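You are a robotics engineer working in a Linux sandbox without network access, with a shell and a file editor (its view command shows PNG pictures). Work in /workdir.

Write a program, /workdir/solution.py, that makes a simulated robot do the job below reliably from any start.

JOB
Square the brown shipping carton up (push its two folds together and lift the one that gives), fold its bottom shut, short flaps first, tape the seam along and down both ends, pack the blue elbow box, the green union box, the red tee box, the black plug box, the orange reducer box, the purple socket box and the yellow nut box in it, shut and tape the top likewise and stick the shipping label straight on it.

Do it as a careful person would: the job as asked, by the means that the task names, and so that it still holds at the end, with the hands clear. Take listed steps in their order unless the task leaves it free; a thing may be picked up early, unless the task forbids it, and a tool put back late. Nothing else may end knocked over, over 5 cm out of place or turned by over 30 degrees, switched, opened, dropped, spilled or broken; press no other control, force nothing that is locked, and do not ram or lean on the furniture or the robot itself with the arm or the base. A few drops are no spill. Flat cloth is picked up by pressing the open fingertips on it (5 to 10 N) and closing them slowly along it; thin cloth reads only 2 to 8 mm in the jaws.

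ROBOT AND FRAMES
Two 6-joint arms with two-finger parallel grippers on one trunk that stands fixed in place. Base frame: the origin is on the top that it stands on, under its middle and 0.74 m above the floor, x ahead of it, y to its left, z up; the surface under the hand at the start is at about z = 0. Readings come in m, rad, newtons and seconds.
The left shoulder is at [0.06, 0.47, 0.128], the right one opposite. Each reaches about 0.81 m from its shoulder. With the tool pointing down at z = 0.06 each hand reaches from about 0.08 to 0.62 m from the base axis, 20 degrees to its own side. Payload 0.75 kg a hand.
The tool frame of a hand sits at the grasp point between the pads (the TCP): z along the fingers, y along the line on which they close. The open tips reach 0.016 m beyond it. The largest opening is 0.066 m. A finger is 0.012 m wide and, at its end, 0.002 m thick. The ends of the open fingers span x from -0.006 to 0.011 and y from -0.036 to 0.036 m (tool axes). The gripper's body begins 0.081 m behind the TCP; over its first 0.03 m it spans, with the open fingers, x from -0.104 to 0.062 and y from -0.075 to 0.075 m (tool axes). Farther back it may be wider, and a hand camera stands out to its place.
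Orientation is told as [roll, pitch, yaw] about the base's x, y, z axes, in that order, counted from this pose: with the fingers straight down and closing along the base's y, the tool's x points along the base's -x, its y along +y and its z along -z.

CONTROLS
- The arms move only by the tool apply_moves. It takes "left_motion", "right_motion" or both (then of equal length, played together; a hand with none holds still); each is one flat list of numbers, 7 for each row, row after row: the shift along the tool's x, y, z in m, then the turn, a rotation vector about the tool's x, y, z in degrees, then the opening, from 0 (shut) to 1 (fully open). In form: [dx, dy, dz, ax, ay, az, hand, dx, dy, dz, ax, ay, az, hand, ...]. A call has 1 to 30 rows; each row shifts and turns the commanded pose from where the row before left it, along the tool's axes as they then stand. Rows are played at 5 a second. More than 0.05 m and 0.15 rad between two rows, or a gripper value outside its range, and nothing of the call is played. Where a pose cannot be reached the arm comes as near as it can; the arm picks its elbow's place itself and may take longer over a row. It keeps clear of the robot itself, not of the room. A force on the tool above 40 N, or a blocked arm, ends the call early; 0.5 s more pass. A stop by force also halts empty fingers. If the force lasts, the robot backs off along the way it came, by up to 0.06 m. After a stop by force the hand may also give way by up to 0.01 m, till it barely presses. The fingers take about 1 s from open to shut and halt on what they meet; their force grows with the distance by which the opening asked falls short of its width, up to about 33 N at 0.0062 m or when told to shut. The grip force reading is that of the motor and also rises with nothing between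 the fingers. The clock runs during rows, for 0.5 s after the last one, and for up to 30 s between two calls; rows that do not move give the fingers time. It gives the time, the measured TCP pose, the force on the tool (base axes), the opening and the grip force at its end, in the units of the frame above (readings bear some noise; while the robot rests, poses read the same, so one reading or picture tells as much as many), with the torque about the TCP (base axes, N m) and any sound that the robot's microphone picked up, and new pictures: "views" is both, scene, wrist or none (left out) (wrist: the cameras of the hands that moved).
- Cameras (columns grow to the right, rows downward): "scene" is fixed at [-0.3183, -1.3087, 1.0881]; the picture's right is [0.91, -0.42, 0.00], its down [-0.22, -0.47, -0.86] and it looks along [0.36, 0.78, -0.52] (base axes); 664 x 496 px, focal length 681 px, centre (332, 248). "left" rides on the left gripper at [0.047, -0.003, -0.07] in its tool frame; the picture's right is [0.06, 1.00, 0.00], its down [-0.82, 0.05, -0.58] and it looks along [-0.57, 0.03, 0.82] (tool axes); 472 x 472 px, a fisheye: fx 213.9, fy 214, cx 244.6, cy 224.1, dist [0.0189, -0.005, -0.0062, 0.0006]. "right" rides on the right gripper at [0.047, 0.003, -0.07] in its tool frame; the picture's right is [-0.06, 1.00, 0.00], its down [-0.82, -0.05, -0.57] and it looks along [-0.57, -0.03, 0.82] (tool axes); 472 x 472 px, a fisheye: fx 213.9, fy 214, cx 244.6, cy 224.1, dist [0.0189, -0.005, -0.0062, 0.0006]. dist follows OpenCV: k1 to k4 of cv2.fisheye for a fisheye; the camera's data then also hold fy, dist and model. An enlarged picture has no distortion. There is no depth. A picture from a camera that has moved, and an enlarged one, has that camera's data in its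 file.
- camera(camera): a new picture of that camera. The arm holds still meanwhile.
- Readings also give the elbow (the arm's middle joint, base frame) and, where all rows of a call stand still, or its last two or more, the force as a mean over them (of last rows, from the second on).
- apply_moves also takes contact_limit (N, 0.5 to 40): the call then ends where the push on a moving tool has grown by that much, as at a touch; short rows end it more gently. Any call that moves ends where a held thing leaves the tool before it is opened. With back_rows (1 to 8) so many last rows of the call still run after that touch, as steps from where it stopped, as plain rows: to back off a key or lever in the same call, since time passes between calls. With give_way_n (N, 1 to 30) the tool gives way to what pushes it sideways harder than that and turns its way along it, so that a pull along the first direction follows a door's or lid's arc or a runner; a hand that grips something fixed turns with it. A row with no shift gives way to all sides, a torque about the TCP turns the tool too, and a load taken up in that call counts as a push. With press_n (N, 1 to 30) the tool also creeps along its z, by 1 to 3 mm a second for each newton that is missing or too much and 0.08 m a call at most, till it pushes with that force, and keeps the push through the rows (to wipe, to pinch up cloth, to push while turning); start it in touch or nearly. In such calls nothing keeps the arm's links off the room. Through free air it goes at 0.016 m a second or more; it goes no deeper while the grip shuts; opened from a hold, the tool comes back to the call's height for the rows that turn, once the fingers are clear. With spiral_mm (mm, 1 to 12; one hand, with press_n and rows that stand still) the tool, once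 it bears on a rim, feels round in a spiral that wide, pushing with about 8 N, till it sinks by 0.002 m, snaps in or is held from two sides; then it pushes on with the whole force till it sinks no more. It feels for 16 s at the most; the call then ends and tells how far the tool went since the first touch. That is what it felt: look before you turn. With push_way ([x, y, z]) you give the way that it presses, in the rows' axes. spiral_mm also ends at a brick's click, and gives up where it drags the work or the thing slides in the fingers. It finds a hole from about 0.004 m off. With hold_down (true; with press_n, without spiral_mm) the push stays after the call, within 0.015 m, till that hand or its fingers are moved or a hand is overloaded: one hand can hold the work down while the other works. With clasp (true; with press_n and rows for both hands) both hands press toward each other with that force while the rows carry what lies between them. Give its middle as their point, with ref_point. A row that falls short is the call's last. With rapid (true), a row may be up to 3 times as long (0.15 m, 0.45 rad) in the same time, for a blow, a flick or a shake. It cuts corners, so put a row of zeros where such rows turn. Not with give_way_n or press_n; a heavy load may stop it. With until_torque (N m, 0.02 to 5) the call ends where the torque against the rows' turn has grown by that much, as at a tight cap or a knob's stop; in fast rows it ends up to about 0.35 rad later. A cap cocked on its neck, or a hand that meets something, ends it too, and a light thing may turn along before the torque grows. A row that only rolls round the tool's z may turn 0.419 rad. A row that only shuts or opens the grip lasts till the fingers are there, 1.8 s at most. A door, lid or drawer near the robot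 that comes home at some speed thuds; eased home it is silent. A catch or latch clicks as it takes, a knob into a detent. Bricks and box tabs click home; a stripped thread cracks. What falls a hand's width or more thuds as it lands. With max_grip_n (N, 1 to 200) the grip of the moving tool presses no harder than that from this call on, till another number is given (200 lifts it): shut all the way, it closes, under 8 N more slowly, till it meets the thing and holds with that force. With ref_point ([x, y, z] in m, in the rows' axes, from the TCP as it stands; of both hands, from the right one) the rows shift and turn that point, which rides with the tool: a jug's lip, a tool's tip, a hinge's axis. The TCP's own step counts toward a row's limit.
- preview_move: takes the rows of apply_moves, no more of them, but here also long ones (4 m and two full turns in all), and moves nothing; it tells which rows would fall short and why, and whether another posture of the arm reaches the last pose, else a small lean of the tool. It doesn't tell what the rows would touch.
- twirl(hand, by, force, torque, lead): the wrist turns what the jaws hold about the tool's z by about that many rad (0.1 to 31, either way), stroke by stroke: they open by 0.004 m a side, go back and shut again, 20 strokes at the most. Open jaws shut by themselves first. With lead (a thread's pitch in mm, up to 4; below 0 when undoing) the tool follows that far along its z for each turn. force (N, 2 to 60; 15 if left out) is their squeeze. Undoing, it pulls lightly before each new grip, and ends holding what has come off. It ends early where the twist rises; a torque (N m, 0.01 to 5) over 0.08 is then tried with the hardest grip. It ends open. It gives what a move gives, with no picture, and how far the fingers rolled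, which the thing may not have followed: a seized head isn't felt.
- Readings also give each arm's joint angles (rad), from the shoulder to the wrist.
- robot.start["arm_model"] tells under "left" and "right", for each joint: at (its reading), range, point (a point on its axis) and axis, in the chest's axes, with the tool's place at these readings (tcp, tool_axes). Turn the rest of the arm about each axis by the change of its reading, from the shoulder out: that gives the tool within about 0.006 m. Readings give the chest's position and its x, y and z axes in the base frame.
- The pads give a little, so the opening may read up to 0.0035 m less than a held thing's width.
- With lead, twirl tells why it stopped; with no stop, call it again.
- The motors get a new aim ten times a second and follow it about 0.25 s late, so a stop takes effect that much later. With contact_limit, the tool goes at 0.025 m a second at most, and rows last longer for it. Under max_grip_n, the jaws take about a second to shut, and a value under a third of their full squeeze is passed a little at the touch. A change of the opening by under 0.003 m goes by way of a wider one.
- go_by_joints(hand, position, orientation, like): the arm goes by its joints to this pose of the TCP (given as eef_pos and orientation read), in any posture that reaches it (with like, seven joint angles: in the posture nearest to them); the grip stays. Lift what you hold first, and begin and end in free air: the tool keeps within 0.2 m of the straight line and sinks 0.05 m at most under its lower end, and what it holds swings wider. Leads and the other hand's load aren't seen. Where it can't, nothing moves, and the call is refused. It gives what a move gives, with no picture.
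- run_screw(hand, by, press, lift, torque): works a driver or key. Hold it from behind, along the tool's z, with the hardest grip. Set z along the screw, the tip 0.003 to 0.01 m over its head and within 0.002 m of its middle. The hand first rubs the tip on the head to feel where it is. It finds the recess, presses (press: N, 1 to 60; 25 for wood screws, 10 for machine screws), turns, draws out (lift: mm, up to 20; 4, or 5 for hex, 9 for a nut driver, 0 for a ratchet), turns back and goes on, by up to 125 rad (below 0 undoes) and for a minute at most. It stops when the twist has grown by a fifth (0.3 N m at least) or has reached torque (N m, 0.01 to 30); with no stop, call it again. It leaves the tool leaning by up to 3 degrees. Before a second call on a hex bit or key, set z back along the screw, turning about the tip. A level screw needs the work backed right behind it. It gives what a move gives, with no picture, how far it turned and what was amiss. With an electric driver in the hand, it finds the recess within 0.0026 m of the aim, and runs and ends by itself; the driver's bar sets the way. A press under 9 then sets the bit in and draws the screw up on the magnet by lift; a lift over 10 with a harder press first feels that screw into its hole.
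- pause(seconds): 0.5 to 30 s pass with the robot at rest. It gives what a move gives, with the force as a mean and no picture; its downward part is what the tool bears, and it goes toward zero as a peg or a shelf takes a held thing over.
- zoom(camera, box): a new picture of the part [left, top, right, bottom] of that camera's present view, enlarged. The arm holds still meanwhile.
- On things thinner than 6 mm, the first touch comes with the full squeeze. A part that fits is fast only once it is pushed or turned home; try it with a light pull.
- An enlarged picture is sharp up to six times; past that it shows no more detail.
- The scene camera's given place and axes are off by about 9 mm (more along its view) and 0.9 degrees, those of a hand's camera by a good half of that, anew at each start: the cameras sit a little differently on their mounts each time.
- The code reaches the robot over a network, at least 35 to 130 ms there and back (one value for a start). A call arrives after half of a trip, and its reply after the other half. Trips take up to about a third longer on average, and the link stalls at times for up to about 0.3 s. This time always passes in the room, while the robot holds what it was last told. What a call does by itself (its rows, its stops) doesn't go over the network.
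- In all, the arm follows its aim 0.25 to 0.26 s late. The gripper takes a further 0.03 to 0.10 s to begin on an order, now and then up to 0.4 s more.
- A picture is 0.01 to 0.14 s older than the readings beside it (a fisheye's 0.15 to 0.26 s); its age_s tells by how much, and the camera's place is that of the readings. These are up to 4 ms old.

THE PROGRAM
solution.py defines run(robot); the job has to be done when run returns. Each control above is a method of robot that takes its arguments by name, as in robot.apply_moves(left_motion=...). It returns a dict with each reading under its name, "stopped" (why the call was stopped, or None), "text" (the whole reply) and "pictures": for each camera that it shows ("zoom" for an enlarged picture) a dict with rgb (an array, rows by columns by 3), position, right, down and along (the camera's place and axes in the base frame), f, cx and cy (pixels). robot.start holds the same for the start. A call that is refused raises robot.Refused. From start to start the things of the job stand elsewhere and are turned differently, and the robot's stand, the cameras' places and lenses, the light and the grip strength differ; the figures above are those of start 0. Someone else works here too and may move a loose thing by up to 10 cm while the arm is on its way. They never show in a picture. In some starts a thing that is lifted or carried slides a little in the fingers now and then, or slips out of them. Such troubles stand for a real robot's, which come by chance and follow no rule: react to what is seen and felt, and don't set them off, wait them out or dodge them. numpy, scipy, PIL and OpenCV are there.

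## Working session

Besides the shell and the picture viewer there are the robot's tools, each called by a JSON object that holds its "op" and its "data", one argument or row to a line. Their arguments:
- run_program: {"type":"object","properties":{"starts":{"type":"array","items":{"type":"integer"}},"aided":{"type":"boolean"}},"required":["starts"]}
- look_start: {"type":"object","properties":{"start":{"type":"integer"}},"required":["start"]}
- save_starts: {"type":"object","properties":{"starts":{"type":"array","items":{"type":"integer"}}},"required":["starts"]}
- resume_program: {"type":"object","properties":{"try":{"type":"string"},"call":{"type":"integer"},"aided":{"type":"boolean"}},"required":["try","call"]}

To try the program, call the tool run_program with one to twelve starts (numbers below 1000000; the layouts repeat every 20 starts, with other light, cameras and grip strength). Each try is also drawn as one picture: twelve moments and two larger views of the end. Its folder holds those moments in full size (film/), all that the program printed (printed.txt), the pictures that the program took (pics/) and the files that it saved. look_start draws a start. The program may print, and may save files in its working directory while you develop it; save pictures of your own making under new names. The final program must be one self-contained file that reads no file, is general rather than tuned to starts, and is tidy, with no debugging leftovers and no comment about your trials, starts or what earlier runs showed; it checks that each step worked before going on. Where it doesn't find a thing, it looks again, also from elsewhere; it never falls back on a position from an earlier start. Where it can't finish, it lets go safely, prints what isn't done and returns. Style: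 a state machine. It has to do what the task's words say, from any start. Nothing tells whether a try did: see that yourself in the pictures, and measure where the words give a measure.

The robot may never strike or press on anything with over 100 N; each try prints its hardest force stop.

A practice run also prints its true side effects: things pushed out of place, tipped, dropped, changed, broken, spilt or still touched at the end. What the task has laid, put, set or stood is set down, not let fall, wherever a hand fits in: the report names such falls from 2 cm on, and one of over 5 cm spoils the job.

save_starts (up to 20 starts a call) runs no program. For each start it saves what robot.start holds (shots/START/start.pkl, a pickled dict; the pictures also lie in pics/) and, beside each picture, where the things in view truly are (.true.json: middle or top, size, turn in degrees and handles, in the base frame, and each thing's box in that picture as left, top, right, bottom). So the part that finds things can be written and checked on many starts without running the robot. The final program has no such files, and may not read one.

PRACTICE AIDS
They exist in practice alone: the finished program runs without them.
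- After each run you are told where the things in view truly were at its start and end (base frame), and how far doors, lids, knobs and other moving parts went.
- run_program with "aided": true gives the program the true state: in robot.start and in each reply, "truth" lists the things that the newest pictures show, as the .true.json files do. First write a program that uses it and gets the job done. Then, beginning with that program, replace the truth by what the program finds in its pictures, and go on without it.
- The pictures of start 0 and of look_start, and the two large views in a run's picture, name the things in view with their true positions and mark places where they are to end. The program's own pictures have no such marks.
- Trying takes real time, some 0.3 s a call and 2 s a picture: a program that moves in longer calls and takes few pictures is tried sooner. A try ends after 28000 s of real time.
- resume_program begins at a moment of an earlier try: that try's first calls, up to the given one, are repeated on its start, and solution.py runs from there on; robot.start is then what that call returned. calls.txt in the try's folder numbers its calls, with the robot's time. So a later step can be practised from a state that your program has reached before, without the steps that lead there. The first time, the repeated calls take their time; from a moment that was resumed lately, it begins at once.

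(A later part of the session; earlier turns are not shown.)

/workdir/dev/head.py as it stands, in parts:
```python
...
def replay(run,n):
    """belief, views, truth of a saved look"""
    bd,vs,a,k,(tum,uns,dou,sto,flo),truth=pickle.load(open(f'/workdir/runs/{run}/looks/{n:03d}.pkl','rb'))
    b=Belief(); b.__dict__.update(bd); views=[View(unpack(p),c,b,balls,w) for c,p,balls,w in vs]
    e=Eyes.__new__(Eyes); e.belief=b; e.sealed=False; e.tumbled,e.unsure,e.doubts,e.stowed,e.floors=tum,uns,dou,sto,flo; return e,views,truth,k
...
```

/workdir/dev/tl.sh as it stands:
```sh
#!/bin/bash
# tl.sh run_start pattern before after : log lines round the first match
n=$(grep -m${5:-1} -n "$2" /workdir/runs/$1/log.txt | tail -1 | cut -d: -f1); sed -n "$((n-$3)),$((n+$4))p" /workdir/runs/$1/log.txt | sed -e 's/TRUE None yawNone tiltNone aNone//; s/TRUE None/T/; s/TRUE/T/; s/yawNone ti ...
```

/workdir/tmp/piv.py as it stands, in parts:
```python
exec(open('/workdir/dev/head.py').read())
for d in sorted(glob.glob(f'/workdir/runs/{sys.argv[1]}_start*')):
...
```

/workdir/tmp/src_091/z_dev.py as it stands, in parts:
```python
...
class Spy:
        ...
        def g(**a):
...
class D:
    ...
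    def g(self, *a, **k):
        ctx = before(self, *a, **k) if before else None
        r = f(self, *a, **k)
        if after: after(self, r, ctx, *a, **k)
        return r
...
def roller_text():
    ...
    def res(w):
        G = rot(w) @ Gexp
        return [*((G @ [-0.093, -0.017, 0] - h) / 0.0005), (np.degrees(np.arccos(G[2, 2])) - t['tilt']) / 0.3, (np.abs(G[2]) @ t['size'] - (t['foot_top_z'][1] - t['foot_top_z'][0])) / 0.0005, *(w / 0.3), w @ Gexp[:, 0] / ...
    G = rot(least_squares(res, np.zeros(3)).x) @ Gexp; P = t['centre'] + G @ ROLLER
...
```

```bash
cd /workdir; cat src/j_boxes.py src/o_packing.py; dev/lg.sh 091_start44 300 375 190 | sed 's/ T \[.*//; s/ T yaw.*//' | head -60
```

```text
# ---------------------------------------------------------------- carrying the small boxes

IN_HAND = np.array([0.003, 0.002, 0.003, 3 * DEG, 3 * DEG, 3 * DEG])
SET_DOWN = np.array([0.003, 0.003, 0.0005, 4 * DEG, 0.002, 0.002])
OFF_CENTRE, FINGER_ROOM, LEANS = 0.008, 0.092, (0, 20, -20, 38, -38)


def plot(centre, yaw, length, width):
    """A rectangle of the bench, as a tall placed solid."""
    return cuboid(length, width, 1.0, ""), turn(2, yaw), np.asarray(centre[:3]) * FLAT


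def rim(length, width, z, count=14):
    """Points round a level rectangle."""
    corners = np.array(rectangle(-length / 2, length / 2, -width / 2, width / 2, z))
    return np.vstack([np.linspace(a, b, count, endpoint=False) for a, b in zip(corners, np.roll(corners, -1, axis=0))])


def gaps_to(points, solids):
    """Distance of each point from the nearest of the placed solids' bounding boxes (negative inside)."""
    least = np.inf
    for solid, R, p in solids:
        least = np.minimum(least, distance_outside(np.abs((np.atleast_2d(points) - p) @ R) - solid.half))
    return least


def stance(R):
    """For a box with axes R: which axis is upright, which is the shorter level one, and the axes set exactly level."""
    upright = int(np.abs(R[2]).argmax())
    up = R[:, upright] * np.sign(R[2, upright])
    tilt = cross(up, Z)
    return upright, 1 if upright == 2 else 2, rot(unit(tilt) * np.arcsin(norm(tilt))) @ R


class Carrying(Surveying):
    def holding(self, name, p, R, opening=0.0):
        """The pose of the hand that brings the thing it holds to a place."""
        state = self.belief[name]
        tool_R = R @ attitude(state).T
        return Pose(p - tool_R @ state[:3], tool_R, opening)

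    def box_grip(self, name, side, lean, opening):
        p, R = self.belief.pose(name)
        upright, narrow, level = stance(R)
        down = frame(-Z, side * level[:, narrow])
        tool_R = down @ turn(1, lean * DEG)
        point = p + (BOX_SIZE[upright] / 2 - 0.002 - abs(lean) * 0.0002) * Z - OFF_CENTRE * down[:, 0]
        return {"hover": [Pose(point - 0.06 * tool_R[:, 2], tool_R, opening)],
                "down": [Pose(point - 0.03 * tool_R[:, 2], tool_R, opening), Pose(point, tool_R, opening)],
                "lift": [Pose(point + 0.06 * Z, tool_R, 0.0)]}

    def box_grips(self, leans):
        return [(abs(lean) / 40 + 30 * (FULL_OPENING - opening), side, lean, opening)
                for side in (1, -1) for lean in leans for opening in (FULL_OPENING, 0.056)]

    def can_grip(self, name, leans=(0,), least=0.004):
        options = self.options(lambda _, *variant: self.box_grip(name, *variant), {"left": self.box_grips(leans)})
        return bool(self.arms.rate("left", options["left"], Room(self.arms, "left", touch=[name], other=False), 1, least))

    def box_dragging(self, hand, name, shift, flip, azimuth, pitch):
        p, R = self.belief.pose(name)
        tool_R = rolled(frame(heading(azimuth, pitch), heading(azimuth + 90)), flip)
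        top = p + BOX_SIZE[stance(R)[0]] / 2 * Z - 0.006 * unit(shift)

        def at(share, z):
            return tip_pose(top + share * shift + z * Z, tool_R, 0.018)

        return {"hover": [at(0, 0.045)], "down": [at(0, 0.015), at(0, 0.002)], "drag": [at(1, 0.002)], "leave": [at(1, 0.05)]}

    def drag_box(self, name):
        """Draw a box that cannot be gripped where it lies out into the open, with the fingertips on its top."""
        arms, belief = self.arms, self.belief
        p = belief.pose(name)[0]
        solids = belief.solids([n for n in belief.things() if n in THINGS and n != name]) + FIXTURES
        shifts = []
        for length, azimuth in itertools.product((0.05, 0.08, 0.11, 0.15), range(0, 360, 20)):
            shift = length * heading(azimuth)
            gaps, reach = gaps_to(p + np.linspace(0, 1, 6)[:, None] * shift, solids), norm((p + shift - SHOULDER["left"]) * FLAT)
            if gaps.min() > min(gaps[0], 0.04) - 0.002:
                shifts.append((length + 4 * max(0, abs(reach - 0.37) - 0.14) + 8 * max(0, 0.06 - gaps[-1]), shift))
        variants = [(2 * cost + abs(pitch - 60) / 150, name, shift, flip, azimuth, pitch)
                    for cost, shift in sorted(shifts, key=lambda s: s[0])[:3]
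                    for flip in (0, 1) for azimuth in range(0, 360, 30) for pitch in (70, 55, 42)]
        if not variants:
            raise Trouble(f"the {name} box is hemmed in")
        script = self.prepare(name, self.box_dragging, {"left": variants})
        script.run("down")
        self.bear_down(["left"], 0.003)
        shift = script.variants["left"][1]
        belief.loosen(name, [0.01, 0.01, 0, 15 * DEG])
        belief[name][:3] += shift
        arms.follow(step=0.008, left=[Pose(arms.pose("left").p + shift)])
        script.run("leave", step=0.02)
        self.eyes.tumbled.add(name)
        self.inspect(name, ["left"], pitch=70)

    def take_box_aside(self, name, needed):
        """Move a box to where it is out of the way and can be gripped from straight above."""
        if name not in self.belief.holder:
            if not self.can_grip(name, LEANS):
                return self.drag_box(name)
            self.pick_box(name, LEANS)
        self.park_box(name, needed)

    def pick_box(self, name, leans=(0,), hand="left"):
        arms, belief = self.arms, self.belief
        if name in self.eyes.unsure:
            self.inspect(name, [hand])
        script = self.prepare(name, lambda _, *variant: self.box_grip(name, *variant), {hand: self.box_grips(leans)})
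        script.run("down", step=0.015, slack=0.007)
        arms.grip(**{hand: 0.0})
        if not BOX_SIZE[2] - 0.005 < arms.width(hand) < BOX_SIZE[1] + 0.003:
            arms.grip(**{hand: FULL_OPENING})
            self.eyes.unsure.add(name)
            self.eyes.tumbled.add(name)
            raise Trouble(f"the {name} box was missed")
        p, R = belief.pose(name)
        if abs(arms.width(hand) + 0.0005 - BOX_SIZE[stance(R)[1]]) > 0.004:
            R = R @ turn(0, -np.pi / 2)
            belief[name][:] = as_state(p * FLAT + BOX_SIZE[stance(R)[0]] / 2 * Z, R)
        arms.hold(name, hand, IN_HAND)
        script.run("lift", step=0.02)
        self.check_held(name)

    def check_held(self, name):
        """See how a thing sits in the fingers now."""
        self.belief.loosen(name, IN_HAND * [1, 0.2, 1, 0.3, 0.3, 3])
        self.eyes.study([self.eyes.look(self.belief.holder[name])])

    def box_placing(self, name, spot, R):
        """Stages that set the held box down with its middle over a spot, turned as R."""
        hand = self.belief.holder[name]
        place = self.holding(name, spot + (BOX_SIZE[stance(R)[0]] / 2 + 0.002) * Z, R)
        opened = min(FULL_OPENING, self.arms.width(hand) + 0.013)
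        return {"hover": [Pose(place.p + 0.085 * Z, place.R, 0.0)],
                "down": [Pose(place.p + 0.02 * Z, place.R, 0.0), place],
                "open": [Pose(place.p, place.R, opened)] * 2,
                "leave": [Pose(place.p + 0.085 * Z, place.R, opened)]}

    def free_spots(self, name, needed):
        """Places (x, y, azimuth) for a box, off the needed plots and with room for the fingers; snug ones come first."""
        belief = self.belief
        places = np.array(list(itertools.product(np.arange(0.04, 0.58, 0.015), np.arange(0.1, 0.545, 0.015), range(0, 180, 30))))
        reach = np.linalg.norm(places[:, :2] - SHOULDER["left"][:2], axis=1)
        places, reach = (values[(reach > 0.2) & (reach < 0.52)] for values in (places, reach))
        others = [n for n in belief.things() if n in THINGS and n != name]
        solids = belief.solids(others) + FIXTURES
        for other in set(others) & set(BOXES):
            p, R = belief.pose(other)
            needed = needed + [plot(p, azimuth_of(R[:, stance(R)[1]]) * DEG, FINGER_ROOM, 0.03)]

        def room(points, solids):
            spread = points @ turn(2, places[:, 2] * DEG).transpose(0, 2, 1) + (places * FLAT)[:, None]
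            return gaps_to(spread.reshape(-1, 3), solids).reshape(len(places), -1).min(axis=1)

        gap = np.minimum(room(rim(*BOX_SIZE[:2], 0.02, 3), solids + needed), room(rim(0.03, FINGER_ROOM, 0.02, 3), solids))
        moved = np.linalg.norm(places[:, :2] - belief.pose(name)[0][:2], axis=1)
        cost = 0.2 * moved + 2 * np.abs(gap - 0.012) + 2 * np.maximum(np.abs(reach - 0.35) - 0.1, 0)
        return [places[i] for i in np.argsort(cost) if gap[i] > 0.007]

    def park_box(self, name, needed):
        """Set the held box down on the bench, where it is out of the way and easy to take up again."""
        hand = self.belief.holder[name]
        _, narrow, level = stance(self.belief.pose(name)[1])
        level = turn(2, (90 - azimuth_of(level[:, narrow])) * DEG) @ level

        def maker(_, place, turned):
            return self.box_placing(name, place * FLAT, turn(2, (place[2] + turned) * DEG) @ level)

        def easy_to_take(place):
            with self.belief.supposing():
                self.belief.let_go(name, SET_DOWN)
                self.belief[name][:] = as_state(place * FLAT + BOX_SIZE[stance(level)[0]] / 2 * Z, turn(2, place[2] * DEG) @ level)
                return self.can_grip(name, least=0.008)

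        places = self.free_spots(name, needed)[:400]
        for first in range(0, len(places), 10):
            variants = {hand: [(0.01 * k, place, turned) for k, place in enumerate(filter(easy_to_take, places[first:first + 10]))
                               for turned in (0, 180)]}
            if self.score(maker, variants) == -1:
                continue
            choices = self.arms.choose(self.options(maker, variants), other=False)
            self.go(choices)
            self.check_held(name)
            script = self.script(maker, {hand: choices[hand].option[2]})
            script.run("down", step=0.015)
            self.set_free(name)
            script.run("open", "leave", step=0.025)
            self.eyes.study([self.eyes.look(hand)])
            return
        raise Trouble(f"there is no room for the {name} box")

    def set_free(self, name, floor=0.0):
        """The held box will now rest level on the floor under it."""
        self.belief.let_go(name, SET_DOWN)
        p, R = self.belief.pose(name)
        upright, _, level = stance(R)
        self.belief.set(name, as_state(p * FLAT + (floor + BOX_SIZE[upright] / 2) * Z, level @ turn(1, 1e-3)), SET_DOWN)

    def lay_down(self, name, hand):
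        """Lower a held thing onto whatever is under it, and let go."""
        pose, balls = self.arms.pose(hand), self.arms.balls(hand)[LOAD]
        solids = self.belief.solids([n for n in self.belief.things() if n in THINGS and n not in self.belief.holder])
        drop = min(min(ball[2], cast(ball[:3], -Z[None], solids)[0][0]) - ball[3] for ball in balls)
        self.arms.follow(step=0.01, must=False, **{hand: [Pose(pose.p - max(0, drop) * Z)]})
        self.belief.let_go(name, JUST_FOUND)
        self.arms.grip(**{hand: FULL_OPENING})
        self.withdraw(hand)

    def box_gap(self, name, plots):
        p, R = self.belief.pose(name)
        return gaps_to(p + MODELS[name].solids[0].corners @ R.T, plots).min()

    def clear_boxes(self, needed):
        """Carry away every box that lies on the needed plots."""
        for _ in range(2 * len(BOXES)):
            name = self.belief.held_by("left")
            if name is None:
                loose = [n for n in BOXES if n not in self.packed]
                in_the_way = [n for n in loose if self.box_gap(n, needed) < 0.002]
                if not in_the_way:
                    return
                name = max(in_the_way, key=lambda n: self.belief[n][1])
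            self.take_box_aside(name, needed)
        raise Trouble("the bench does not get clear")


# ---------------------------------------------------------------- packing

SLOTS = [(s, w) for w in (-0.033, 0.033) for s in (0.028, -0.028)]


class Packing(Turning):
    def in_carton(self, name):
        return name not in self.belief.holder and name not in self.eyes.unsure and self.eyes.over_carton(self.belief.pose(name)[0])

    def level_at(self, s, w):
        """The height of what lies in the carton under a box that is set down here."""
        site = self.site("left")
        points = site.point(s, w, 0) * FLAT + rim(0.03, 0.046, 1.0, 3) @ site.R.T
        solids = self.belief.solids(self.packed)
        return max([CARTON_FLOOR] + [1 - cast(point, -Z[None], solids)[0][0] for point in points if solids])

    def packing(self, hand, name, slot, floor, lean, nod, righted):
        """Boxes go in across the seam, with the hand's camera over the nearer long wall. The hand may lean
        along the seam, to pass between the short flaps, and nod, to keep its camera off the long one."""
        site, (s, w) = self.site("left"), slot
        down = frame(-Z, np.sign(w) * site.R[:, 0])
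        held = down @ attitude(self.belief[name])
        _, narrow, level = stance(held)
        level = turn(2, wrap(azimuth_of(site.R[:, 0]) - azimuth_of(level[:, narrow]), 180) * DEG) @ level
        spot = site.point(s, w, 0) * FLAT
        R = rot(site.R @ [nod * np.sign(w), -lean, 0] * DEG) @ rot(righted * rotvec(level @ held.T)) @ held
        place = self.holding(name, spot + (floor + np.abs(R[2]) @ BOX_SIZE / 2 + 0.003) * Z, R)
        opened = min(FULL_OPENING, self.arms.width(hand) + 0.012)
        outward = cross(unit((spot - SHOULDER[hand]) * FLAT), Z) * DEG
        hover = Pose(site.middle * FLAT + 0.235 * Z, rot((26 - lean / 2) * outward) @ place.R, 0.0)
        above = Pose(place.p * FLAT + 0.145 * Z, rot((8 - lean / 4) * outward) @ place.R, 0.0)
        near = [Pose(place.p * FLAT + max(z, place.p[2] + 0.02) * Z, place.R, 0.0) for z in (0.105, 0.06)]
        return {"hover": [hover], "above": [above, *near], "down": [place], "open": [place._replace(opening=opened)] * 2,
                "leave": [pose._replace(opening=opened) for pose in (near[0], above, hover)]}

    @staticmethod
    def packings(name, slots, floors, rightings=(1, 0.5, 0)):
        return {"left": [(20 * (floor - min(floors)) + 0.02 * k + np.hypot(lean, nod) / 45 + 0.5 * (1 - righted),
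                          name, slot, floor, lean, nod, righted)
                         for k, (slot, floor) in enumerate(zip(slots, floors)) if floor < min(floors) + 0.02
                         for lean in ((0, 5, 10, 15) if slot[0] > 0 else (-8, -4, 0, 4))
                         for nod in (0, 3, 6) for righted in rightings]}

    def ease_of_packing(self):
        """The planner's score for the least handy slot, with a box held squarely."""
        belief = self.belief
        belief.absent.update(BOXES[1:])
        belief[BOXES[0]][:], belief.holder[BOXES[0]] = [OFF_CENTRE / 2, 0, BOX_SIZE[2] / 2 - 0.002, 0, np.pi, 0], "left"
        return min(self.score(self.packing, self.packings(BOXES[0], [slot], [CARTON_FLOOR], [1]), touch=["carton"]) for slot in SLOTS)

    def pack_box(self, name):
        belief = self.belief
        if name not in belief.holder:
            if name in self.eyes.unsure:
                return self.inspect(name, ["left"])
            if not self.can_grip(name):
                return self.take_box_aside(name, self.carton_plots())
            self.pick_box(name)
        belief.loosen(name, IN_HAND * [1, 0.2, 1, 0.3, 0.3, 3])
        variants = self.packings(name, SLOTS, [self.level_at(*slot) for slot in SLOTS])
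        script = self.prepare("carton", self.packing, variants, touch=["carton", *self.packed])
        script.run("above", step=0.02, slack=0.012)
        script.run("down", step=0.012)
        self.set_free(name, script.variants["left"][2])
        script.run("open", "leave", step=0.025)
        view = self.eyes.look("left")
        if self.eyes.study([view]).confirms(name) or self.eyes.glimpses(name, view):
            self.eyes.unsure.discard(name)
        else:
            self.inspect(name, ["left"], pitch=80)

    def carton_plots(self):
        state = self.belief["carton"]
        return [plot(state, state[3], LENGTH + 0.14, WIDTH + 0.24)]


#302 t667 look ls 0.2s car 271/292 blu 80/84[1,1,0] 
#303 t670 above l[-2 0 -2] w42
#304 t671 down l[-2 -1 2] w42
#305 t672 open l[-3 -1 2] w54
#306 t674 leave l[-2 0 -1] w54
#307 t674 look l 0.8s car 89/111 
#307 t674 ===== pack cpu 78 pics 110 real 923
#307 t674 go l 0.94 [-1, 0, 0.07] q[-0.1 -0.4 2.4 -0. 1.1 0.9]
#311 t680 look ls 0.2s car 17/26 
#312 t682 down l[-3 -1 -2] w66
#314 t685 lift l[-4 -1 -4] w34
#315 t685 look l 2.1s car 4/13 UNSURE ['green']
#315 t685 go l 0.23 ['green', (-0.028, 0.033), 0.01, -4, 3, 1] q[-1.1 0.5 0.9 0.1 1.3 1.4]
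#316 t688 apply_moves STOP stopped in row 1 (left hand): the held thing left the tool;  stopped in row 1 (left hand): the held thing left the tool; 
#316 t688 TROUBLE check_loads:1310 < play:1297 < run_plan:1396 < <genexpr>:1385 < travel:1385 < go:1741 < prepare:1841 < pack_box:3075 < do_pack:3314 :: the green slipped out of the fingers
#316 t688 ===== recover cpu 80 pics 113 real 942
#317 t690 l[-1 1 0] w0
#317 t690 ===== pack cpu 80 pics 113 real 944
#317 t690 go l 0.97 q[-1.1 -0.1 1.7 -0. 1. 0. ] r 0.98 q[1.1 -0.3 1.9 -0. 1. 0. ]
#324 t697 found green [252 435 18] [30. 0. 0.]
#324 t697 look lrs 3.0s car 335/431 gun 9/15 lea 11/16 pur 15/22 
#324 t697 go l 0.97 [1, 0, 0.07] q[-0.2 -0.4 2.5 -0. 1.1 -0.7]
#327 t704 look ls 0.1s gre 46/84 
#329 t704 look ls 0.1s gre 46/85 
#330 t707 apply_moves STOP stopped in row 5 (left hand): the force on the tool passed its limit at 48 N ();  stopped in row 5 (left hand): the force on the tool passed its limit at 48 N (); 
#330 t707 TROUBLE follow:1331 < run:1700 < script_run:3574 < pick_box:2069 < pack_box:3072 < do_pack:3314 :: a move was stopped: stopped in row 5 (left hand): the force on the tool passed it
#330 t707 ===== recover cpu 84 pics 120 real 970
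#331 t708 down l[0 0 0] w66
#331 t708 ===== pack cpu 84 pics 120 real 971
#331 t708 go l 0.97 q[-1.1 -0.1 1.7 0. 1. 0. ] r 0.86 q[0.7 -0.2 1.8 0.4 1.2 -0.8]
#337 t714 look lrs 0.3s car 387/489 pur 15/26 
#337 t714 go l 0.77 [1, 0, 0.07] q[-0.2 -0.4 2.5 -0. 1.1 -0.7]
#341 t722 look ls 0.1s gre 46/84 
#343 t722 look ls 0.1s gre 46/85 
#344 t725 apply_moves STOP stopped in row 5 (left hand): the force on the tool passed its limit at 57 N ();  stopped in row 5 (left hand): the force on the tool passed its limit at 57 N (); 
#344 t725 TROUBLE follow:1331 < run:1700 < script_run:3574 < pick_box:2069 < pack_box:3072 < do_pack:3314 :: a move was stopped: stopped in row 5 (left hand): the force on the tool passed it
#344 t725 ===== recover cpu 85 pics 127 real 997
#345 t726 down l[1 0 2] w66
#345 t726 ===== pack cpu 85 pics 127 real 999
#345 t726 go l 0.97 q[-1.1 -0.1 1.7 0. 1. 0. ] r 0.84 q[1.4 -0.2 1.8 -0.4 1.2 0.9]
#351 t732 look lrs 2.5s car 327/412 lea 3/8 
#351 t732 go l 0.57 [1, 0, 0.07] q[-0.2 -0.4 2.5 -0. 1.1 -0.7]
#354 t738 look ls 0.1s gre 46/85 
#356 t738 look ls 0.1s gre 47/85 
#357 t741 apply_moves STOP stopped in row 5 (left hand): the force on the tool passed its limit at 52 N ();  stopped in row 5 (left hand): the force on the tool passed its limit at 52 N (); 
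#357 t741 TROUBLE follow:1331 < run:1700 < script_run:3574 < pick_box:2069 < pack_box:3072 < do_pack:3314 :: a move was stopped: stopped in row 5 (left hand): the force on the tool passed it
#357 t741 ===== recover cpu 88 pics 134 real 1020
#358 t742 down l[0 0 1] w66
#358 t742 ===== pack cpu 88 pics 134 real 1022
#358 t742 go l 0.97 q[-1.1 -0.1 1.7 0. 1. 0. ] r 0.82 q[1.1 0. 1.4 -0. 1.5 0. ]
#364 t748 look lrs 0.3s car 362/453 gun 9/15 blu 15/22 
#364 t748 go l 0.37 [1, 0, 0.07] q[-0.2 -0.4 2.5 -0. 1.1 -0.7]
#367 t752 look ls 0.1s gre 47/85 
#369 t752 look ls 0.2s gre 47/85 
#370 t755 apply_moves STOP stopped in row 5 (left hand): the force on the tool passed its limit at 52 N ();  stopped in row 5 (left hand): the force on the tool passed its limit at 52 N (); 
#370 t755 TROUBLE follow:1331 < run:1700 < script_run:3574 < pick_box:2069 < pack_box:3072 < do_pack:3314 :: a move was stopped: stopped in row 5 (left hand): the force on the tool passed it
#370 t755 ===== recover cpu 89 pics 141 real 1040
#371 t756 down l[1 0 0] w66
#371 t756 ===== give_up cpu 89 pics 141 real 1042
#375 t762 END cpu 89 pics 141 real 1046 {('check_tape', 'bottom', 0): 1, ('pack', 'top', 1): 5}
```

```bash
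cd /workdir; L=runs/091_start44/looks; python3 dev/mont.py tmp/m1.png 4 0.8 $L/307_l.jpg $L/311_l.jpg $L/311_s.jpg $L/315_l.jpg $L/324_l.jpg $L/327_l.jpg $L/327_s.jpg $L/364_l.jpg; python3 - <<'E'
exec(open('/workdir/dev/head.py').read())
for n in (307,311,315,324,327):
    e,v,t,k=replay('091_start44',n); g=[x for kk,x in t.items() if kk.startswith('green')][0]; print(n,e.belief['green'],{k:g[k] for k in ('centre','yaw','tilt','n','foot_top_z') if k in g})
E
cat src/g_eyes.py
```

```text
307 [0.261 0.454 0.018 2.098 0.001 0.001] {'centre': [0.259, 0.45, 0.018], 'yaw': -59.0, 'tilt': 0, 'n': 307, 'foot_top_z': [0.0, 0.036]}
311 [0.262 0.454 0.018 2.098 0.001 0.001] {'centre': [0.259, 0.45, 0.018], 'yaw': -59.0, 'tilt': 0, 'n': 311, 'foot_top_z': [0.0, 0.036]}
315 [0.007 0.004 0.012 0.001 3.138 0.006] {'centre': [0.254, 0.444, 0.018], 'yaw': -61.0, 'tilt': 0, 'n': 315, 'foot_top_z': [0.0, 0.036]}
324 [ 0.265  0.454  0.03   2.087 -0.009 -0.004] {'centre': [0.254, 0.444, 0.018], 'yaw': -61.0, 'tilt': 0, 'n': 324, 'foot_top_z': [0.0, 0.036]}
327 [ 0.252  0.435  0.018  0.506 -0.     0.   ] {'centre': [0.254, 0.444, 0.018], 'yaw': -61.0, 'tilt': 0, 'n': 327, 'foot_top_z': [0.0, 0.036]}
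# ---------------------------------------------------------------- finding and following the things

UNMOVED = np.array([0.0003, 0.0003, 0, 0.2 * DEG, 0, 0])
JUST_FOUND = np.array([0.007, 0.007, 0.0004, 7 * DEG, 0.002, 0.002])
IN_PADS = np.array([0.005, 0.0007, 0.005, 0.6 * DEG, 0.6 * DEG, 4 * DEG])
FOLDED_FLAT, FLAT_LEVEL = 2 * DEG, 0.0066
BOX_STANCES = ((BOX_SIZE[2] / 2, 0, 0), (BOX_SIZE[1] / 2, 90 * DEG, 0), (BOX_SIZE[0] / 2, 0, 89.5 * DEG))


def lying_carton(middle, yaw, skew):
    """The state of the carton on its front wall, with the flaps straight."""
    level = CARD + WIDTH / 2 * np.sin(skew)
    return np.r_[middle[:2], level, yaw, 90 * DEG, 0, skew, np.zeros(8)]


def framed_prints(view, height):
    """Middle and direction of the white patches in a black frame that, at this height, are the size of a box's print."""
    found, white = [], view.rgb.min(axis=2)
    for level in (0.45, 0.7):
        _, patches, stats, _ = cv2.connectedComponentsWithStats((white > level).astype(np.uint8), connectivity=4)
        for k in np.flatnonzero((stats[:, cv2.CC_STAT_AREA] > 50) & (stats[:, cv2.CC_STAT_AREA] < 20000)):
            patch = (patches == k).astype(np.uint8)
            rays = view.rays(cv2.convexHull(cv2.findNonZero(patch))[:, 0])
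            if rays[:, 2].max() < -0.3 and view.p[2] > height:
                corners = view.p + rays * (height - view.p[2]) / rays[:, 2:]
                middle, size, angle = cv2.minAreaRect(corners[:, :2].astype(np.float32))
                surround = view.rgb[cv2.dilate(patch, np.ones((5, 5), np.uint8)) > patch]
                if (0.038 < max(size) < 0.066 and 0.015 < min(size) < 0.032 and np.ptp(surround, axis=1).mean() < 0.14
                        and all(norm(middle - other) > 0.006 for other, _ in found)):
                    found.append((np.array(middle), (angle + 90 * (size[0] < size[1])) * DEG))
    return found


class Eyes:
    """Takes pictures and keeps the estimate in step with them."""

    def __init__(self, robot, arms):
        self.robot, self.arms, self.belief = robot, arms, arms.belief
        self.white, self.whole = {}, {}
        self.tumbled, self.unsure, self.doubts = set(), set(), []
        self.stowed, self.floors, self.sealed = [], (0,), False

    def view(self, camera, picture):
        if camera != "scene" and picture.get("model") == "fisheye":
            self.arms.settle(camera, picture)
        balls = np.vstack([self.arms.balls(h)[:ARM_BALLS - 1 if h == camera else LOAD.start] for h in HANDS])
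        view = View(picture, camera, self.belief, balls, self.white.get(camera))
        self.white[camera] = view.white
        self.whole.setdefault(camera, view)
        return view

    def look(self, camera):
        return self.view(camera, self.robot.camera(camera=camera)["pictures"][camera])

    def close_up(self, point, radius, camera="scene"):
        """An enlarged picture of a ball of space."""
        whole = self.whole[camera]
        whole.place()
        half = np.minimum(whole.focal[0] * radius / norm(point - whole.p), whole.size[1] / 2) * whole.size / whole.size[1]
        centre = np.clip(whole.pixels(np.asarray(point, float)), half, whole.size - half)
        box = np.round(np.r_[centre - half, centre + half]).astype(int).tolist()
        return self.view(camera, self.robot.zoom(camera=camera, box=box)["pictures"]["zoom"])

    def study(self, views, fingers=False, guesses=()):
        """Refine the whole estimate. What is not where it should be is searched for in the same pictures."""
        belief = self.belief
        names = [n for n in belief.things() if n in THINGS or fingers and n.split()[0] in [v.camera for v in views]]
        for name in names:
            if name in THINGS and name != "leaflet":
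                belief.loosen(name, UNMOVED)
        before = belief.snapshot()
        match = fit_edges(views, names)
        lost = [n for n in names if match.denies(n) or n == "carton" and (guesses or match.flaws(n))
                or n == "gun" and {0, 1} & set(match.flaws(n))]
        lost = [n for n in lost if n in THINGS and n not in self.stowed]
        maybe_reversed = match.doubts("black") and "black" not in (*lost, *self.stowed, *belief.holder)
        if lost or maybe_reversed:
            belief.restore(before)
            if maybe_reversed:
                self.seek("black", views)
            for name in lost:
                if not (self.seek_carton(views, guesses) if name == "carton" else self.seek(name, views)):
                    names.remove(name)
                    self.unsure.add(name)
            match = fit_edges(views, names) if names else Match()
        self.unsure -= {name for name in names if match.confirms(name)}
        if match.confirms("carton"):
            self.doubts = []
        return match

    def trial(self, name, state, spread, views, alone=False):
        """How well a thing's outline can be fitted from one starting state; the estimate stays as it is."""
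        belief = self.belief
        with belief.supposing():
            if alone:
                belief.cov[:] = 0
            belief.set(name, state, spread)
            match = fit_edges(views, [name], rounds=3)
            fitted = belief[name].copy()
        for view in views:
            view.place()
        seen, matched = match.tally(name)
        unmistakable = name != "black" or match.confirms(name, 1, least=7) or matched > 0.8 * (match.name == name).sum() > 15
        return Trial(matched - 0.8 * (seen - matched), match.confirms(name) and unmistakable, fitted)

    def over_carton(self, point):
        p, R = self.belief.pose("carton")
        return (np.abs((point - p) @ R)[:2] < (LENGTH / 2, WIDTH / 2)).all()

    def glimpses(self, name, view):
        """Whether a box's colour shows where the box should be; the black one has its print instead."""
        p, R = self.belief.pose(name)
        top = p + np.abs(R[2]) @ BOX_SIZE / 2 * Z
        if name == "black":
            return any(norm(middle - p[:2]) < 0.025 for middle, _ in framed_prints(view, top[2]))
        grid = np.linspace(-0.035, 0.035, 25)
        pixels = view.pixels(top + np.array([[(x, y, 0) for x in grid] for y in grid]))
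        return likeness(view.sample(pixels), name).mean() > 0.1

    def guesses(self, name, colours):
        """States in which a thing would explain a patch of its colour."""
        if name in BOXES:
            stances = BOX_STANCES if name in self.tumbled else BOX_STANCES[:1]
            return [[(*p[:2], floor + z, yaw, roll, pitch) for z, roll, pitch in stances for yaw in np.arange(4) * np.pi / 4]
                    for floor in self.floors for p, area in colours.patches(name, floor + 0.022)
                    if 0.0005 < area < 0.007 and self.may_lie(name, p) and (floor == 0 or self.over_carton(p))]
        if name == "carton":
            return [[lying_carton(p, yaw * DEG, FOLDED_FLAT) for yaw in (-120, -90, -60)]
                    for p, area in colours.patches("card", FLAT_LEVEL) if area > 0.008]
        if name == "feeder":
            return [[(*p[:2], FEEDER_SIZE[2] / 2, yaw * DEG, 0, 0) for yaw in (-130, -90, -50)]
                    for p, area in colours.patches("slate", 0.04) if 0.002 < area < 0.03]
        if name == "gun":
            turns = itertools.product(range(0, 360, 40), (0, 180)) if name in self.tumbled else [(-35, 0), (0, 0), (35, 0)]
            states = [np.array([0, 0, GUN_WIDTH / 2, yaw * DEG, roll * DEG, 0]) for yaw, roll in turns]
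            return [[state + np.r_[(p - attitude(state) @ ROLL) * FLAT, 0, 0, 0] for state in states]
                    for p, area in colours.patches("tape", 0.035) if 0.002 < area < 0.016]
        if name == "leaflet":
            return [[(x, y, 0, 0, 0, 30 * DEG) for x in (0.46, 0.54)] for y in (-0.03, 0.04, 0.11)]
        return []

    def by_print(self, view):
        """States in which the black box would explain a white patch; it has no colour to be found by."""
        states = []
        for top in np.add(self.floors, BOX_SIZE[2]):
            for middle, yaw in framed_prints(view, top):
                states += [np.r_[np.r_[middle, top] - turn(2, a) @ PRINT_AT, a, 0, 0] for a in (yaw, yaw + np.pi)]
        if "black" in self.belief:
            states += [self.belief["black"] + a * np.eye(6)[3] for a in (0, np.pi)]
        return [state for state in states if self.may_lie("black", state[:3])]

    def may_lie(self, name, p):
        """A box lies on the bench, in the carton or on a box in it, and not where another one is."""
        others = [p - self.belief.pose(n)[0] for n in BOXES if n != name and n in self.belief and n not in self.unsure]
        borne = p[2] < 0.05 or self.over_carton(p) and any(norm(away[:2]) < 0.04 for away in others)
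        return borne and p[1] > -0.2 and all(norm(away) > 0.03 for away in others)

    def seek(self, name, views):
        """Search each picture for a thing that rests on the bench. Tells whether it was found."""
        belief = self.belief
        if name in belief.holder:
            return self.seek_held(name, views)
        if name not in THINGS:
            return False
        reach = {"carton": 0.09, "feeder": 0.05, "leaflet": 0.045}.get(name, 0.02)
        swing = (8 if name == "leaflet" else 22) * DEG
        spread = np.r_[JUST_FOUND, 0.002, np.full(8, 0.004)] if name == "carton" else JUST_FOUND
        anywhere = name not in belief or name in self.unsure or name in self.tumbled
        trials = []
        for view in views:
            colours = ColourMap(view, name)
            groups = [group for group in self.guesses(name, colours) if anywhere or norm(group[0][:2] - belief[name][:2]) < 0.18]
            found = [best_by_colour([colours], group, reach, swing) for group in groups[:8]]
            turns = range(0, 360 if name == "black" else 180 if name in BOXES else 1, 45)
            starts = [state + turned * DEG * np.eye(len(state))[3]
                      for state, support, _ in sorted(found, key=lambda f: -f[1] * f[2])[:2]
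                      if support > (0.1 if name == "leaflet" else 0.35) for turned in turns]
            if name == "black":
                starts += [state for state in self.by_print(view) if anywhere or norm(state[:2] - belief[name][:2]) < 0.18]
            trials += [(self.trial(name, state, spread, [view], alone=True), view) for state in starts]
        trials = [(trial, view) for trial, view in trials if trial.good]
        if trials:
            best, view = max(trials, key=lambda pair: pair[0].score)
            belief.set(name, best.state, spread)
            belief.tie(name, view.p, view.twists())
        return bool(trials)

    def seek_held(self, name, views):
        """A held thing can pivot about the line between the pads, and slide across it."""
        p, R = self.belief[name][:3].copy(), attitude(self.belief[name])
        for slides in ([0 * Z], [0.012 * Z, 0.024 * Z, 0.014 * X, -0.014 * X, 0.018 * (Z + X), 0.018 * (Z - X)]):
            starts = [as_state(pivot @ p + slide, pivot @ R) for slide in slides for pivot in turn(1, np.arange(-56, 41, 8) * DEG)]
            best = max((self.trial(name, state, IN_PADS, views) for state in starts), key=lambda t: t.score)
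            if best.good:
                self.belief.set(name, best.state, IN_PADS)
                return True
        return False

    def seek_carton(self, views, guesses):
        """Search round the carton's expected state and some others, then for the flaps that do not fit."""
        belief = self.belief
        spread = np.maximum(belief.spread("carton"), np.r_[0.008, 0.008, 0, 4 * DEG, np.zeros(11)])
        starts = [belief["carton"].copy(), *guesses, *self.doubts]
        trials = [self.trial("carton", state, spread, views) for state in starts]
        for turned in (0, 40, -40) if "carton" in self.unsure else (0,):
            if not max(trials, key=lambda t: t.score).good:
                maps, spin = [ColourMap(view, "carton") for view in views], turned * DEG * np.eye(len(spread))[3]
                moved = [best_by_colour(maps, [state + spin], 0.09, 25 * DEG)[0] for state in starts]
                trials += [self.trial("carton", state, spread, views) for state in moved]
        best = max(trials, key=lambda t: t.score)
        before = belief.snapshot()
        belief.set("carton", best.state, spread)
        if belief["carton"][SKEW] > 45 * DEG and abs(belief["carton"][4]) < 20 * DEG and not self.sealed:
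            for flap in (FRONT, BACK, RIGHT, LEFT):
                self.seek_flap(views, flap)
            best = self.trial("carton", belief["carton"].copy(), belief.spread("carton"), views)
        if not best.good:
            belief.restore(before)
        return best.good

    def seek_flap(self, views, flap):
        """Try an upper flap at every angle, and take the best if it is clearly better than the expected one."""
        state = self.belief["carton"]

        def support(angle):
            state[UPPER + flap], total = angle, 0.0
            for view in views:
                outline = Outline(view, ["carton"], only=4 + flap)
                if len(outline.point):
                    offsets, strength, hidden = outline.search(8)
                    near = np.abs(offsets) < 1 + 0.003 * view.focal[0] / outline.dist[:, None]
                    met = ((strength > 0.15) & near).any(axis=1)
                    total += met.sum() - 0.7 * (~met & ~hidden & ~outline.alike).sum()
            return total

        expected = state[UPPER + flap]
        angles = np.r_[expected, np.arange(-70, 96, 5) * DEG]
        scores = np.array([support(angle) for angle in angles])
        state[UPPER + flap] = expected
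        if scores.max() > max(scores[0], 0) + 8:
            self.belief.set("carton", [angles[scores.argmax()]], [4 * DEG], first=UPPER + flap)


Trial = collections.namedtuple("Trial", "score good state")
```

View /workdir/tmp/m1.png

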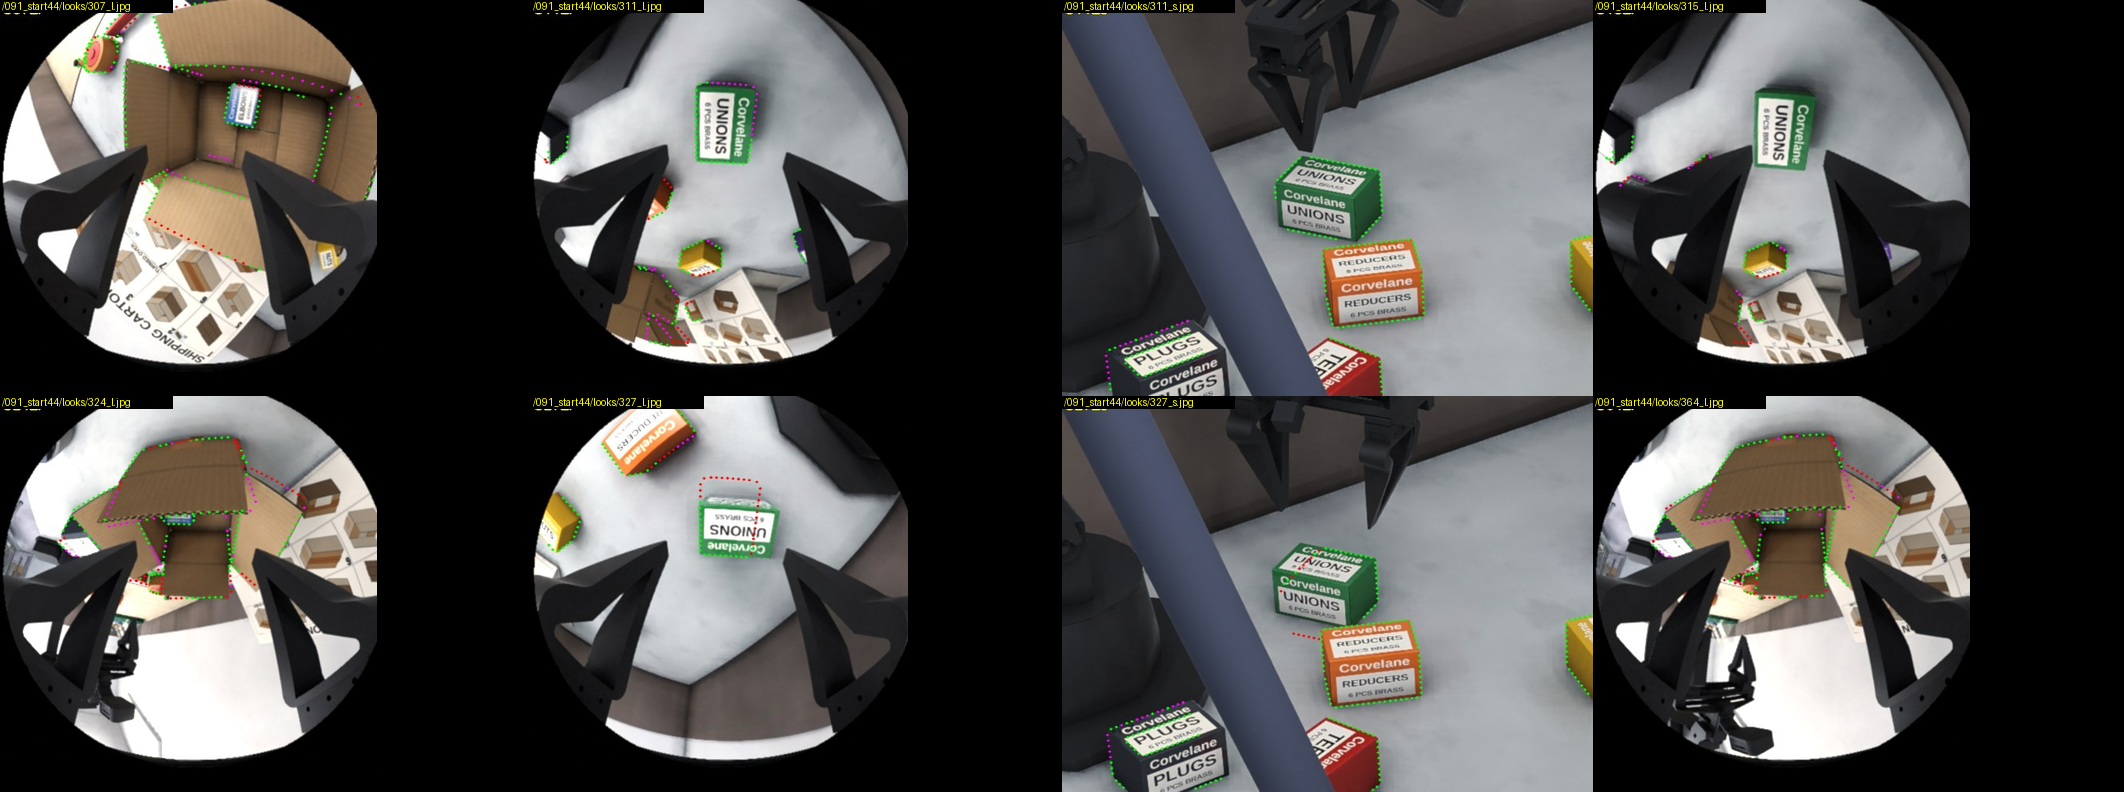

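```bash
cd /workdir; grep -n "class Match" -A52 src/e_view.py; for s in 43 59; do echo == $s; W=170 dev/tl.sh 091_start$s "jammed at 'above'" 6 1 | sed 's/ T \[.*//'; W=170 dev/tl.sh 091_start$s "jammed at 'above'" 6 1 3 | sed 's/ T \[.*//'; done; grep -c "jammed at 'above'" runs/09[01]*/log.txt runs/084*/log.txt | grep -v ":0"
```

```text
246:class Match:
247-    """Which outline points of a fit could be seen, and which of them met an edge in the picture."""
248-
249-    def __init__(self, name=(), part=(), counted=(), matched=()):
250-        self.name, self.part = np.array(name, str), np.array(part, int)
251-        self.counted, self.matched = np.array(counted, bool), np.array(matched, bool)
252-
253-    def tally(self, name, part=None):
254-        own = (self.name == name) & (self.part == (self.part if part is None else part))
255-        return int(self.counted[own].sum()), int(self.matched[own].sum())
256-
257-    def confirms(self, name, part=None, least=10):
258-        seen, matched = self.tally(name, part)
259-        return matched >= least and matched >= (0.4 if name == "label" else 0.6) * seen
260-
261-    def denies(self, name, part=None):
262-        seen, matched = self.tally(name, part)
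263-        return seen >= 14 and matched < (0.3 if name == "label" else 0.45) * seen
264-
265-    def doubts(self, name):
266-        seen, matched = self.tally(name)
267-        return seen >= 30 and matched < 0.75 * seen
268-
269-    def flaws(self, name):
270-        """The parts of a thing that are plainly in view and do not fit."""
271-        return [part for part in np.unique(self.part[self.name == name])
272-                if self.denies(name, part) and self.tally(name, part)[0] >= 16]
273-
274-
275-def fit_edges(views, names, rounds=4):
276-    """Refine the estimate with pictures (one per camera at the most) by the outlines of some things."""
277-    belief = views[0].belief
278-    start = belief.mean.copy()
279-    for freedom in np.geomspace(1, 0.05, rounds):
280-        for view in views:
281-            view.place()
282-        outlines = [o for o in (Outline(view, names) for view in views) if len(o.point)]
283-        if not outlines:
284-            belief.mean = start
285-            return Match()
286-        name, part, share, alike = (np.concatenate([getattr(o, k) for o in outlines])
287-                                    for k in ("name", "part", "share", "alike"))
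288-        grain = np.concatenate([np.hypot(0.45, 0.0008 * o.view.focal[0] / o.dist) for o in outlines])
289-        J = np.vstack([o.jacobian() for o in outlines])
290-        used = np.flatnonzero(J.any(axis=0))
291-        J, prior = J[:, used], belief.cov[np.ix_(used, used)]
292-        doubt = np.minimum(freedom * np.sqrt(((J @ prior) * J).sum(axis=1)), 22)
293-        window = int(np.clip(2.5 * doubt.max(), 6, 50))
294-        offsets, strength, hidden = (np.concatenate(column) for column in zip(*(o.search(window) for o in outlines)))
295-        so_far, shift = J @ (belief.mean - start)[used], np.zeros(len(J))
296-        for cooling in (1, 1, 0.7, 0.5, 0.35, 0.25):
297-            width = np.hypot(1.3 * grain, cooling * doubt)[:, None]
298-            vote = strength * np.exp(-0.5 * ((offsets - shift[:, None]) / width) ** 2)
== 43
#369 t768 down l[-1 0 0] w66
#371 t772 lift l[-1 0 -1] w42
#372 t772 look l 0.1s blu 59/59[9,1,0] ora 15/18[12,5,0] 
#372 t772 go l 0.30 ['blue', (0.028, -0.033), 0.01, 5, 6, 1] q[-1.1 0.4 1.1 -0.1 1.1 -1.7]
#375 t776 look ls 0.2s car 236/271 fee 74/109 blu 60/65[,6,-1,0] gre 19/21[12,3,0] ora 25/28[12,4,0] 
#376 t779 above l[1 0 12] w42
#376 t779 TROUBLE run < pack_box < do_pack:3314 :: the left hand jammed at 'above'
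#376 t779 ===== recover cpu 78 pics 140 real 1024
#424 t855 down l[-1 -2 1] w66
#426 t859 lift l[-1 -3 -2] w42
#427 t859 look l 0.1s red 59/59[10,0,-2] 
#427 t859 go l 0.30 ['red', (0.028, -0.033), 0.01, 5, 6, 1] q[-1.1 0.4 1.1 -0.1 1.1 -1.8]
#430 t864 look ls 0.2s car 213/247 blu 5/11 red 60/65[,6,-2,0] 
#431 t867 above l[0 -1 13] w42
#431 t867 TROUBLE run < pack_box < do_pack:3314 :: the left hand jammed at 'above'
#431 t867 ===== recover cpu 85 pics 164 real 1145
== 59
#367 t705 down l[1 3 1] w66 T yaw-50.0 tilt86 a88 fT-42
#369 t708 lift l[2 1 0] w42 T yaw-50.0 tilt86 a88 fT-42
#370 t708 look l 0.1s ora 58/58[,3,-3,-2] 
#370 t708 go l 0.77 ['orange', (-0.028, -0.033), 0.04, -8, 0, 1] q[-1.1 0.5 0.9 -0.1 1.4 -1.7]
#373 t712 look ls 0.2s car 321/335 blu 5/23 red 5/10 bla 22/27[,1,-7,-13] ora 59/83[,0,-4,0] 
#374 t714 above l[1 -2 13] w42
#374 t714 TROUBLE run < pack_box < do_pack:3314 :: the left hand jammed at 'above'
#374 t714 ===== recover cpu 50 pics 138 real 930
#417 t783 down l[1 0 2] w66
#419 t786 lift l[0 1 1] w41
#420 t786 look l 0.1s yel 56/56[,5,-3,-1] 
#420 t786 go l 0.74 ['yellow', (-0.028, -0.033), 0.04, -8, 0, 1] q[-1.1 0.5 0.9 -0.1 1.4 -1.7]
#423 t790 look ls 0.4s car 308/329 gre 3/18 bla 27/31[,-1,-8,-11] ora 18/32 yel 72/82[,1,-3,-2] 
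#424 t793 above l[0 0 13] w41
#424 t793 TROUBLE run < pack_box < do_pack:3314 :: the left hand jammed at 'above'
#424 t793 ===== recover cpu 54 pics 158 real 1043
runs/091_start43/log.txt:5
runs/091_start45/log.txt:1
runs/091_start59/log.txt:4
runs/084_start23/log.txt:1
runs/084_start39/log.txt:1
```

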